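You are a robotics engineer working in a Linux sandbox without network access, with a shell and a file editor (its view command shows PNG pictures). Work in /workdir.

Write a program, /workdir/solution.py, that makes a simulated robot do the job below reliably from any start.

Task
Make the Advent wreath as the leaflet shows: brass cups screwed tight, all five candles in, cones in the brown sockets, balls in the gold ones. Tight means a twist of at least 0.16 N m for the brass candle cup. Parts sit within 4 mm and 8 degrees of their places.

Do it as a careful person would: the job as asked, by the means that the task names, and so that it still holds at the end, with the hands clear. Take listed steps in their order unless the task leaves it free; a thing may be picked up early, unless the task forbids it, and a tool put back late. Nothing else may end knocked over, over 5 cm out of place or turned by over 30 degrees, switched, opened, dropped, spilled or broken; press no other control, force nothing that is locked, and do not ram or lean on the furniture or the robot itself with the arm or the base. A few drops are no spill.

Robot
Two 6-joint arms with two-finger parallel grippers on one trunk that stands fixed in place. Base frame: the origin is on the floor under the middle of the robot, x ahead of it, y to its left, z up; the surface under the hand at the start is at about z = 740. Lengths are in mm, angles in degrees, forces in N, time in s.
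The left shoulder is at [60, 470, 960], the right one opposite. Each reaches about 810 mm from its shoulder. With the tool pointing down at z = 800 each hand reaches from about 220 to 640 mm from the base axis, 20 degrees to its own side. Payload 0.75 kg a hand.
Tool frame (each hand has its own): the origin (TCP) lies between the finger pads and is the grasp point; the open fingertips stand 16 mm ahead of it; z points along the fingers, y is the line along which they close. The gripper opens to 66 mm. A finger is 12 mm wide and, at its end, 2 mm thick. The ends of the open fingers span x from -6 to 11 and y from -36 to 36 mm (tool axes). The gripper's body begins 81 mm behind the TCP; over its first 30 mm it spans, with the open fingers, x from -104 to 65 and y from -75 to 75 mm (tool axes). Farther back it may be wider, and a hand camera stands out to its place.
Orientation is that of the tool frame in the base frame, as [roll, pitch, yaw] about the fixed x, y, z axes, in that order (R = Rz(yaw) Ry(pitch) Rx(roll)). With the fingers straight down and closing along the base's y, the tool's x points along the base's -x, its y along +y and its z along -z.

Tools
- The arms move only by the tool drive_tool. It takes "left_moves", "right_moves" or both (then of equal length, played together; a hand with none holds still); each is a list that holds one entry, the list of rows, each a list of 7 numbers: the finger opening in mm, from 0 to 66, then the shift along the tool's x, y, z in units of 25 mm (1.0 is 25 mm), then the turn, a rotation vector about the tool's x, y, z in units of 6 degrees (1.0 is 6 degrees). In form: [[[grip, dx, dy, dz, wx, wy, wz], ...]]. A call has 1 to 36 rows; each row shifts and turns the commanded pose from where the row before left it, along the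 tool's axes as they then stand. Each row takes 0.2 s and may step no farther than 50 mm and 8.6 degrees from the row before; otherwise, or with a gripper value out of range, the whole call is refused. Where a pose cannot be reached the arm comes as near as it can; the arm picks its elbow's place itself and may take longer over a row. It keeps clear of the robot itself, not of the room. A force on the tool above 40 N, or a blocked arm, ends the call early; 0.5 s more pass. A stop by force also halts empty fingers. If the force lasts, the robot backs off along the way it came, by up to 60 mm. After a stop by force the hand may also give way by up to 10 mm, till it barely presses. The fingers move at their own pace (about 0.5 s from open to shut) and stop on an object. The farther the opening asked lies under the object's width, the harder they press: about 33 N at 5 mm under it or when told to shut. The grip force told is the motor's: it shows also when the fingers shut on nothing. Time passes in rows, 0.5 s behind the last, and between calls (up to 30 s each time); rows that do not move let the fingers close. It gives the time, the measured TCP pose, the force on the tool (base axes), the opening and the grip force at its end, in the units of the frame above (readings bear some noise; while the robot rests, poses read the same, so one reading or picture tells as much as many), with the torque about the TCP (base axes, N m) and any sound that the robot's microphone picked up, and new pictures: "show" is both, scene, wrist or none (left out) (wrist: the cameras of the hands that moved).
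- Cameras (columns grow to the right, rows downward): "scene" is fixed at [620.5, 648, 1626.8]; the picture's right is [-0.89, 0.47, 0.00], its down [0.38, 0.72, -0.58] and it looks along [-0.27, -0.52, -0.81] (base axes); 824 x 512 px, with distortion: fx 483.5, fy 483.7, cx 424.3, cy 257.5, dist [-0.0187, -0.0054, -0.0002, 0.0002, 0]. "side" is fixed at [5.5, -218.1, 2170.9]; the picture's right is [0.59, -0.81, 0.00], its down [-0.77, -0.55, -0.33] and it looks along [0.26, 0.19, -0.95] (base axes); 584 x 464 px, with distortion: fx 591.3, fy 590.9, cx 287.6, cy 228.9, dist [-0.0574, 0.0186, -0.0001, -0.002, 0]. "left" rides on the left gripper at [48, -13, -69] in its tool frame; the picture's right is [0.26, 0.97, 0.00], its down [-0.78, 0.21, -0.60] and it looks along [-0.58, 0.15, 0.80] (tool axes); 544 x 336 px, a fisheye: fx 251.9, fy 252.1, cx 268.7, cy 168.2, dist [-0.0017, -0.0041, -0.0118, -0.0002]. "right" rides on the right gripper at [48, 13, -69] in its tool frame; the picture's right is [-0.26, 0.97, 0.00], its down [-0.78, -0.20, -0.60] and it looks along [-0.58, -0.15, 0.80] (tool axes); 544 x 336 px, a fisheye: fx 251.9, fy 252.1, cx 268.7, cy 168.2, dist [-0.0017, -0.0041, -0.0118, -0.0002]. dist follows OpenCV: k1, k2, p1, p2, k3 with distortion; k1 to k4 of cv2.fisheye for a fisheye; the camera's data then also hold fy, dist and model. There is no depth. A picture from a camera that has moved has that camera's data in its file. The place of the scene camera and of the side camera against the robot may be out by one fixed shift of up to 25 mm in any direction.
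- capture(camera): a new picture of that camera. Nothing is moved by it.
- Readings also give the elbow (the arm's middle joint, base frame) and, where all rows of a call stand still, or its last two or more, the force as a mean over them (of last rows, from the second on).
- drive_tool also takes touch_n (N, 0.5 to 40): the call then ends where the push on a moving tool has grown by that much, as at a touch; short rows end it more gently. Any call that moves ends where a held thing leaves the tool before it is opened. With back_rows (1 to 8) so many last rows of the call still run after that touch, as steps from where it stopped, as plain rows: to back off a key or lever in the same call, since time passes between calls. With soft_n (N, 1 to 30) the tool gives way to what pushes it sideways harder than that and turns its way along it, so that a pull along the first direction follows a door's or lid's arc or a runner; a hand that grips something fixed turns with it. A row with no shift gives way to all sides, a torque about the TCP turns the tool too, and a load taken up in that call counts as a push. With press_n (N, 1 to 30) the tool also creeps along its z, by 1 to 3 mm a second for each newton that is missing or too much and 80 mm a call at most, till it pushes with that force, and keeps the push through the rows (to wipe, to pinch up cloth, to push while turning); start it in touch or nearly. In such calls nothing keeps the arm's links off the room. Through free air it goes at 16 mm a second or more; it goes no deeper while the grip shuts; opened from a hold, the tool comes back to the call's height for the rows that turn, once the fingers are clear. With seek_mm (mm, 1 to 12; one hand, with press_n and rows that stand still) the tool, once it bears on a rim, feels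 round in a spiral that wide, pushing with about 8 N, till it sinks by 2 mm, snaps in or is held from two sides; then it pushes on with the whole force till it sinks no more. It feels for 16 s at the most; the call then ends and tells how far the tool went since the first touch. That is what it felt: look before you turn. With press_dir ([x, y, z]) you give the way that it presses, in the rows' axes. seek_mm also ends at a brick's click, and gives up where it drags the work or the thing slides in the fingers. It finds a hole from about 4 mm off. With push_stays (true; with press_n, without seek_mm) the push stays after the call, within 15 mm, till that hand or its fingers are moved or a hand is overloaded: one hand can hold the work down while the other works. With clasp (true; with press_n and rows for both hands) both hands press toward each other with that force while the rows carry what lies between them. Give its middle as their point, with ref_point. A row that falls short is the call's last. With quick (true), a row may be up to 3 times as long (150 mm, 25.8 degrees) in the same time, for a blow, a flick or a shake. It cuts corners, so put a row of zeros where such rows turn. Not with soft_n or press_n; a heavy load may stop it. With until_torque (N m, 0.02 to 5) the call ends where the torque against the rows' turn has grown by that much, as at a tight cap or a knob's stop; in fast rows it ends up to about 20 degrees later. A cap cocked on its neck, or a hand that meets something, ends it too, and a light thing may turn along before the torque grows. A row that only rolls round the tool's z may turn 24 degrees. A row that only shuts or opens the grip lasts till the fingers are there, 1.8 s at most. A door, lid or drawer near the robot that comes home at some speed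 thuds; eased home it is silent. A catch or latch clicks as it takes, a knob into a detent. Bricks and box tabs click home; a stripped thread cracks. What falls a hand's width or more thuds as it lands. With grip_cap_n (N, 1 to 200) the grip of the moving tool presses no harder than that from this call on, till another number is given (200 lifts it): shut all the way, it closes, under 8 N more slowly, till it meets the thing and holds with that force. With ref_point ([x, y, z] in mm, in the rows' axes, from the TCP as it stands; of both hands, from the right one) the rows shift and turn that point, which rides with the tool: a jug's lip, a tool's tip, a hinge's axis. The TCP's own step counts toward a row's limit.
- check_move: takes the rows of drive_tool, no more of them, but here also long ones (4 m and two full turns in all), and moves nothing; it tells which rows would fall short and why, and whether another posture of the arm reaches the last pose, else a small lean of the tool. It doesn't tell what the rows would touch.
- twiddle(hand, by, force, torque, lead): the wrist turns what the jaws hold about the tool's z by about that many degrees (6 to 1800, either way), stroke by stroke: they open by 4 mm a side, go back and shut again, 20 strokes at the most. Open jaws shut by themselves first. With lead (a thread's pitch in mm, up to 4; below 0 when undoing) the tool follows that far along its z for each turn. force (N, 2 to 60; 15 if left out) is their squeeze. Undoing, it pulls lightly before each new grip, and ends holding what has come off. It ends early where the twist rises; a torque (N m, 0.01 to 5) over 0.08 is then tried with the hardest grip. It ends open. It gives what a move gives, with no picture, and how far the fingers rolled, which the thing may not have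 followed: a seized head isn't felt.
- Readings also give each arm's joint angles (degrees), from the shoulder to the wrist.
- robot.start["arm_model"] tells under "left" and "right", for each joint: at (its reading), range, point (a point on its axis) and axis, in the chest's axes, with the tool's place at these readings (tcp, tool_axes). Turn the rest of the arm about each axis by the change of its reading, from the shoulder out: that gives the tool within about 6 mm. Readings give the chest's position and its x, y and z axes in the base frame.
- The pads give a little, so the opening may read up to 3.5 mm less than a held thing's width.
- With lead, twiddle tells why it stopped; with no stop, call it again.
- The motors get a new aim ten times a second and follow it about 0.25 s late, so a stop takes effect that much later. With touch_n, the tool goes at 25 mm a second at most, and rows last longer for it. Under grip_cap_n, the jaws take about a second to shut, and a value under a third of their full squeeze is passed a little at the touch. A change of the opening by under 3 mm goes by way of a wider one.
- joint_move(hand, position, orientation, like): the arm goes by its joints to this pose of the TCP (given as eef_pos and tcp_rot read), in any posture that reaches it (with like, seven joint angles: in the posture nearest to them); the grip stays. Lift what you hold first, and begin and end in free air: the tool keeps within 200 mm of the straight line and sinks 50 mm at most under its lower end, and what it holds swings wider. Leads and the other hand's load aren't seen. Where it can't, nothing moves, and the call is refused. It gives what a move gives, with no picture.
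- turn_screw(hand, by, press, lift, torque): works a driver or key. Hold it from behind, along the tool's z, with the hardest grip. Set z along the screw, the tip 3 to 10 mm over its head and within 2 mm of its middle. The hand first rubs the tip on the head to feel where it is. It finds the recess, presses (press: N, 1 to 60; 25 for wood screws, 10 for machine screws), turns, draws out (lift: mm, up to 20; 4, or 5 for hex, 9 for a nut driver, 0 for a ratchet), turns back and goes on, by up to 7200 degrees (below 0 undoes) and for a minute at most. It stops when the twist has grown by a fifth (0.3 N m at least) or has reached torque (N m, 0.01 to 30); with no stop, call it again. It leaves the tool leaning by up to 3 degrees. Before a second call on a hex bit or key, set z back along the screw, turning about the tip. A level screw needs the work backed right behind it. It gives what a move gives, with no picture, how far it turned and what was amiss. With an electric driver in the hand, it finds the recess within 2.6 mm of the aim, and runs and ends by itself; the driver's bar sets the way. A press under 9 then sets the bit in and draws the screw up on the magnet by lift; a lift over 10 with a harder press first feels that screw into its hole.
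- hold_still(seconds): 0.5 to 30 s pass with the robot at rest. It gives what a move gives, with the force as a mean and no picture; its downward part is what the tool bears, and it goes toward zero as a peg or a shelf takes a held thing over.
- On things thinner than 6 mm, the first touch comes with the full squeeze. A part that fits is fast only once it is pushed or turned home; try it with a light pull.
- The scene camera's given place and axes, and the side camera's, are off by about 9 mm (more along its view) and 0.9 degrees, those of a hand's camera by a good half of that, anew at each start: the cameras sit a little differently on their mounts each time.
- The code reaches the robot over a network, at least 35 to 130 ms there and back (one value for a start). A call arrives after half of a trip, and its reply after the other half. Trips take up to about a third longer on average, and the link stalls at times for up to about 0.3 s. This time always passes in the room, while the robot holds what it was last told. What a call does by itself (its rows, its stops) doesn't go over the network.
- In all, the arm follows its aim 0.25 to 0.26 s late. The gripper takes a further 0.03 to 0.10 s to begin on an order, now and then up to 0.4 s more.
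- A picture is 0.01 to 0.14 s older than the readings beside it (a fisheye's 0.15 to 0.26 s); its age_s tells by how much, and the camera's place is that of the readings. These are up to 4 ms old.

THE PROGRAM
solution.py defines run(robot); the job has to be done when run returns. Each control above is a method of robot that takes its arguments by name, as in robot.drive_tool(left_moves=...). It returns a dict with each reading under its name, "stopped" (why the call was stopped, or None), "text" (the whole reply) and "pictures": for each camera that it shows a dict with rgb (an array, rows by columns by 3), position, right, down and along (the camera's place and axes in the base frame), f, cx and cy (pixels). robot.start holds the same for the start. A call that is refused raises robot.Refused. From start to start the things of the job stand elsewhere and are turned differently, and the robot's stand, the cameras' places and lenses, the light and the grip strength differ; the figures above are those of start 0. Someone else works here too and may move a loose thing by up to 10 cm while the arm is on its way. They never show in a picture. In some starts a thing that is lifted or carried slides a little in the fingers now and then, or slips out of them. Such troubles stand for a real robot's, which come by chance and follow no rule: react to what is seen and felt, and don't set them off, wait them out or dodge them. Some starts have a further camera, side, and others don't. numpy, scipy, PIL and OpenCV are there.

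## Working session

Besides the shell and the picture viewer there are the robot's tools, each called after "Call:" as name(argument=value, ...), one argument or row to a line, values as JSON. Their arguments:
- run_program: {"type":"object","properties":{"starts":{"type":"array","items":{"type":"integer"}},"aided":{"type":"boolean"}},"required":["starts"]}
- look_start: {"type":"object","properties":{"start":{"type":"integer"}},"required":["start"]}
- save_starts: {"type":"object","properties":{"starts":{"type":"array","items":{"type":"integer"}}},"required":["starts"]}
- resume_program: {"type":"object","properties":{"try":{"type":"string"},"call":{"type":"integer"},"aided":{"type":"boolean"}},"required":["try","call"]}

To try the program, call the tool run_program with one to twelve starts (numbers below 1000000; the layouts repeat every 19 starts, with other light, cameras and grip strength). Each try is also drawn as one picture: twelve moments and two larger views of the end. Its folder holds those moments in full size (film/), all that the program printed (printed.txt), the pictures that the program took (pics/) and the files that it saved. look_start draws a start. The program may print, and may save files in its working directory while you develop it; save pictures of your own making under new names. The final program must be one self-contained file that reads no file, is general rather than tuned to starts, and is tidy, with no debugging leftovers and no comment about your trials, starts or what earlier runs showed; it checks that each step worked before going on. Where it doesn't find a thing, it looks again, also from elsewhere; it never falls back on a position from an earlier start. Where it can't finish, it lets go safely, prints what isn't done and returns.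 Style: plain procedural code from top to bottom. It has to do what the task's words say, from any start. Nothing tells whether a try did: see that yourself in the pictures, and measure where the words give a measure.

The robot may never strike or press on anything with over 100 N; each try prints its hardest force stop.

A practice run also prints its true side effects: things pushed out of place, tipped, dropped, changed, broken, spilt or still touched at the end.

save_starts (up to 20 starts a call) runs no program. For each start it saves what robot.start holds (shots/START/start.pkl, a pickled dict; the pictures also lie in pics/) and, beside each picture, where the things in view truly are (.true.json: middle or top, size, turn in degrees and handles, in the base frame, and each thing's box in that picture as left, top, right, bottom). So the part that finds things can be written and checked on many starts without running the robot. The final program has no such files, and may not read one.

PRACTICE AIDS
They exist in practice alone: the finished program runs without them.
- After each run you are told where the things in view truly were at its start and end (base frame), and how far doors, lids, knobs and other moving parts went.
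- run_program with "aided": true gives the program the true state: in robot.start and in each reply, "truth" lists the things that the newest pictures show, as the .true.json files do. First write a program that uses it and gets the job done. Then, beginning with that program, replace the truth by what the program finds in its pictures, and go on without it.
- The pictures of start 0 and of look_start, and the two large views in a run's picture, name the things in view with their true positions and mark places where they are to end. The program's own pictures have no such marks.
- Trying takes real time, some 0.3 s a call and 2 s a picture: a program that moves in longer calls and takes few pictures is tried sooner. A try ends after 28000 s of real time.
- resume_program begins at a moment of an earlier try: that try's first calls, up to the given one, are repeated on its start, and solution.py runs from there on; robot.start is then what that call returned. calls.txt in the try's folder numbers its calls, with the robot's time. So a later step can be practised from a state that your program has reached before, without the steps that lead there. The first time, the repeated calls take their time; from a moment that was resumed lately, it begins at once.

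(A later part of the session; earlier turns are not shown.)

View /workdir/v/m1.png

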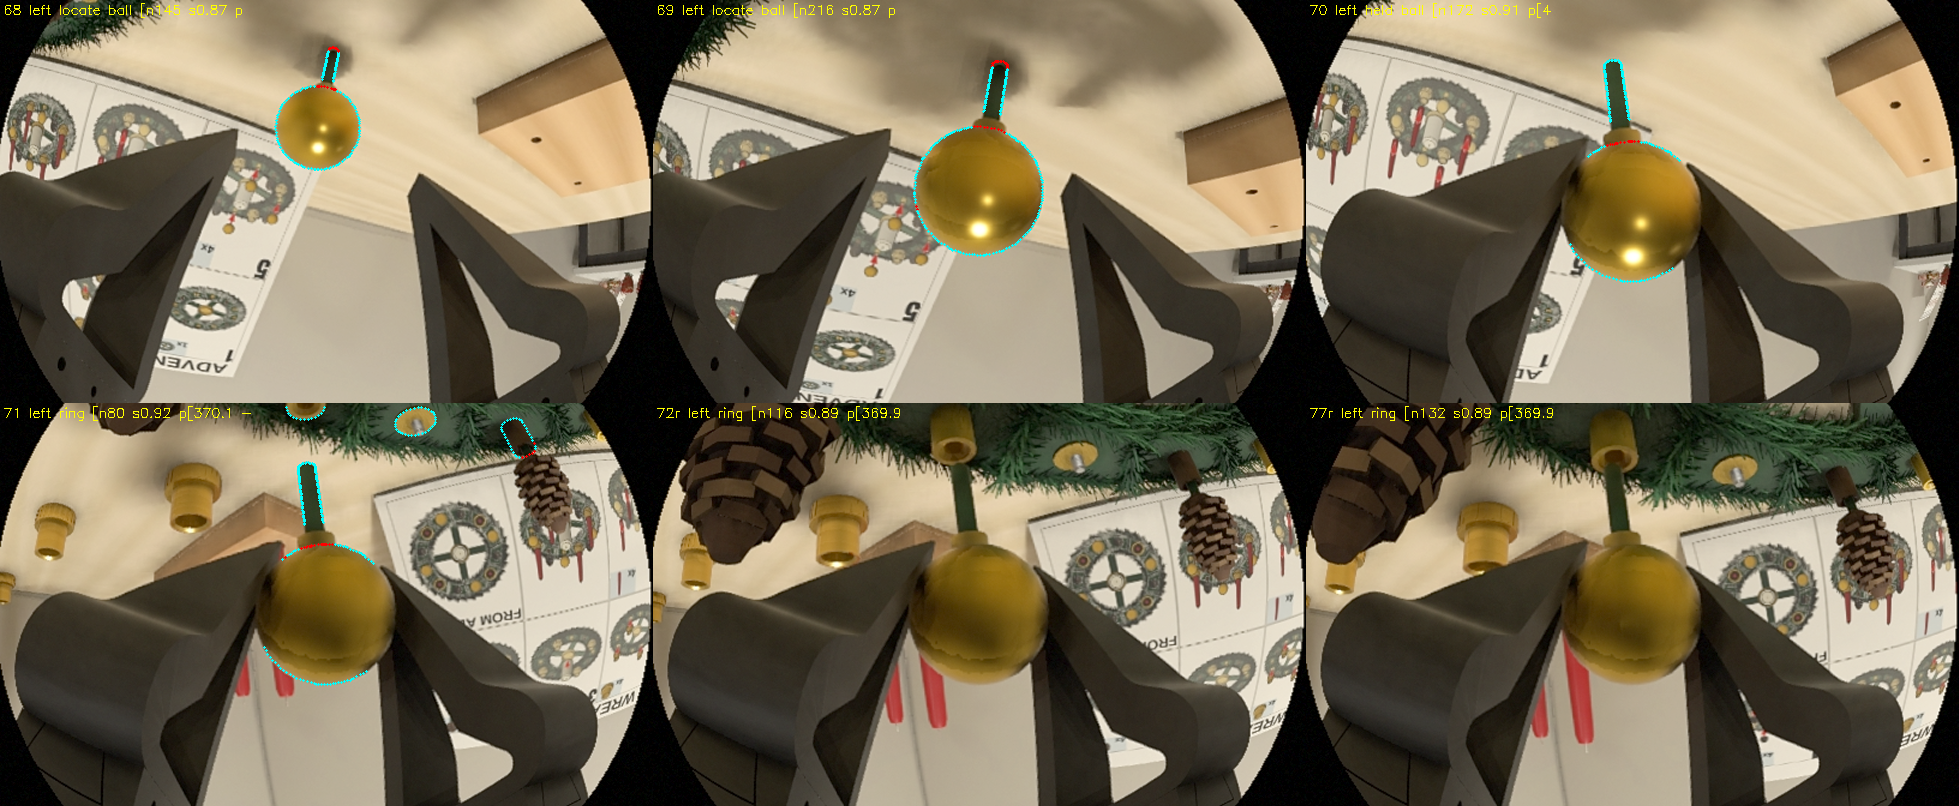

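```bash
cd /workdir/dev; ./lg 014_start5 ' ring |routes|box|leaflet' 200 | awk '/^c1[0-5][0-9] |^c19[6-9]|^c200|^c24[2-5]|^c29[0-9] |^c3[0-4][0-9] /' | sed -E 's/sp\[[^]]*\]//; s/ t[0-9]+ / /' | awk '/held/{print $1,$2,$6,$7,"...",$(NF-6),$(NF-5),$(NF-4),$(NF-3),$(NF-2),$(NF-1),$NF; next} {print}' | cut -c1-130; ./lg 014_start5 | grep -E '^c(200|245) ' | grep locate
```

```text
c100 #31 left locate ball [n132 s0.95 p[609.8 260.2 738.7] ] [609.46 261.14 740.14] [0. -0. 1.]
c103 #32 left locate ball [n262 s0.97 p[608.9 261.4 739.9] ] [609.78 260.18 738.66] [0. -0.01 1. ]
c104 gripped 33.80 26.90
c107 #33 [n180 s0.99 ... [17.58 3.16 44.93] [-0.34 -0.06 -0.94] 33.80
c107 place left ball 7 False
c110 #34 [n104 s0.50 ... [23.47 3.72 42.21] [-0.46 -0.07 -0.89] 33.80
c113 #35 [n97 s0.47 ... [23.47 3.72 42.21] [-0.46 -0.07 -0.89] 33.80
c115 lower [0.08 -0.51 -1.32] [-2.3 4.9 2.4] 33.80 
c116 lower [0.32 -0.89 -1.33] [-2.2 6.8 5.8] 33.80 
c116 try ball 0 1.33
c119 #36 [n102 s0.49 ... [23.47 3.72 42.21] [-0.46 -0.07 -0.89] 33.80
c120 lower [1.57 -1.62 0.33] [0.3 -1.5 1.5] 33.80 
c121 lower [0.42 -1.17 -1.23] [-2.8 6. 3.3] 33.80 
c121 try ball 1 1.23
c124 #37 [n98 s0.47 ... [23.47 3.72 42.21] [-0.46 -0.07 -0.89] 33.80
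c125 lower [0.81 -0.31 -0.19] [-0.6 1.4 2. ] 33.80 
c126 lower [1.16 -0.9 -1.22] [-0.3 1.3 2.7] 33.80 
c126 try ball 2 1.22
c129 #38 [n99 s0.48 ... [23.47 3.72 42.21] [-0.46 -0.07 -0.89] 33.80
c134 lower [1.22 -0.6 2.07] [-1.3 3.2 1.8] 33.80 
c135 lower [0.77 -0.42 -1.31] [-2.6 7.5 2.3] 33.80 
c136 lower [0.87 -0.53 -1.31] [-3. 6.9 4.6] 33.80 
c136 try ball 3 1.31
c139 #39 [n101 s0.49 ... [23.47 3.72 42.21] [-0.46 -0.07 -0.89] 33.80
c141 lower [0.34 -0.93 -1.25] [-1.7 3.6 3.1] 33.80 
c142 lower [0.51 -1.7 -1.36] [-2.5 4.3 5. ] 33.80 
c142 try ball 4 1.36
c145 #40 [n116 s0.60 ... [18.24 2.71 44.47] [-0.35 -0.05 -0.94] 33.80
c151 lower [0.19 -0.13 -2.85] [-1.9 4.5 0.6] 33.80 
c152 lower [0.5 -0.71 -7.15] [-1.4 3.4 1. ] 33.80 
c153 lower [0.85 -1.17 -9.46] [-1.2 2.8 1.7] 33.80 
c154 lower [0.75 -1.18 -12.84] [-0.9 3.3 1.6] 33.80 
c155 lower [1.1 -1.69 -14.76] [1. -0.7 1.8] 33.80 
c155 try ball 5 14.76
c196 #48 placed ball [n92 s0.90 p[431.3 -220.6 760.7] ] [0.64 -2.96 0.68] 0.93 [('fir wr', [408.0, -99.0, 759.0], -93.0, 0, [740.0
c197 pick left ball [599.13 151.93 740.08] None 40
c200 #49 left locate ball [n0 s0.00 p[599.1 151.9 740.1] ] [599.13 151.93 740.08] [0. 0. 1.]
c200 TROUBLE a ball is not where it was thought to be
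c242 pick right ball [561.22 -485.21 741.6 ] None 60
c245 #62 right locate ball [n64 s0.43 p[568.3 -488.4 743.2] ] [561.22 -485.21 741.6 ] [0.94 0.04 0.34]
c245 TROUBLE a ball is not where it was thought to be
c290 #75 left locate ball [n167 s0.95 p[449.6 330.3 739.5] ] [450.01 328.46 740.16] [0.01 -0.02 1. ]
c293 #76 left locate ball [n262 s0.96 p[449.2 330.6 739.8] ] [449.57 330.32 739.53] [0. -0.03 1. ]
c296 gripped 34.30 27.00
c299 #77 [n204 s0.95 ... [30.46 -2.3 37.27] [-0.64 0.05 -0.77] 34.30
c299 place left ball 1 True
c302 #78 [n202 s0.94 ... [30.46 -2.3 37.27] [-0.64 0.05 -0.77] 34.10
c305 #79 [n172 s0.80 ... [30.46 -2.3 37.27] [-0.64 0.05 -0.77] 34.10
c308 lower [1.27 -0.49 0.76] [-1.3 2.2 2.1] 34.10 
c309 lower [0.55 -0.16 -3.21] [-4.5 5.3 1.8] 34.10 
c310 lower [1.43 -1.21 -4.83] [-2.3 3.4 2.8] 34.10 
c310 try ball 0 4.83
c313 #80 [n164 s0.77 ... [30.46 -2.3 37.27] [-0.64 0.05 -0.77] 34.10
c318 lower [0.04 1.02 -2.26] [-5. 5.8 2.6] 34.10 
c319 lower [1.26 -0.32 -4.09] [0.7 0.7 2.6] 34.10 
c319 try ball 1 4.09
c322 #81 [n168 s0.79 ... [30.46 -2.3 37.27] [-0.64 0.05 -0.77] 34.10
c327 lower [0.69 0.12 -1.95] [-1.1 0.9 1.5] 34.10 
c328 lower [1.24 -0.86 -3.76] [-4.6 5. 3.3] 34.10 
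c328 try ball 2 3.76
c331 #82 [n168 s0.79 ... [30.46 -2.3 37.27] [-0.64 0.05 -0.77] 34.10
c335 lower [0.97 -1.27 -0.29] [0.1 2.2 1.5] 34.10 
c336 lower [0.21 0.48 -7.34] [-6. 8.6 1.7] 34.10 
c337 lower [0.13 0.4 -12.91] [-5.2 6.3 2.2] 34.10 
c338 lower [0.09 0.48 -17.81] [-3.1 3.6 2.2] 34.10 
c339 lower [1.13 -0.89 -19.25] [-1.3 1.4 4.6] 34.10 
c339 try ball 3 19.25
c340 push 5 [1.07 -0.72 -19.24] [-6.7 7.5 3.6] 34.10 
c341 push 8 [1.23 -0.99 -19.34] [-7.2 9.3 6.5] 34.10 
c343 #83 [n117 s0.55 ... [30.46 -2.3 37.27] [-0.64 0.05 -0.77] 34.10
c348 #84 placed ball [n119 s0.92 p[525.9 -75.5 759. ] ] [2.49 -2.38 -1.04] 0.36 [('fir wr', [408.0, -99.0, 759.0], -93.0, 0, [740.
c349 pick right ball [430.07 -218.24 760. ] 10 20
c200 t248 #49 left locate ball [n0 s0.00 p[599.1 151.9 740.1] sp[7. 7. 1.]] [599.13 151.93 740.08] [0. 0. 1.]
c245 t316 #62 right locate ball [n64 s0.43 p[568.3 -488.4 743.2] sp[0.2 0.1 0.9]] [561.22 -485.21 741.6 ] [0.94 0.04 0.34]
```

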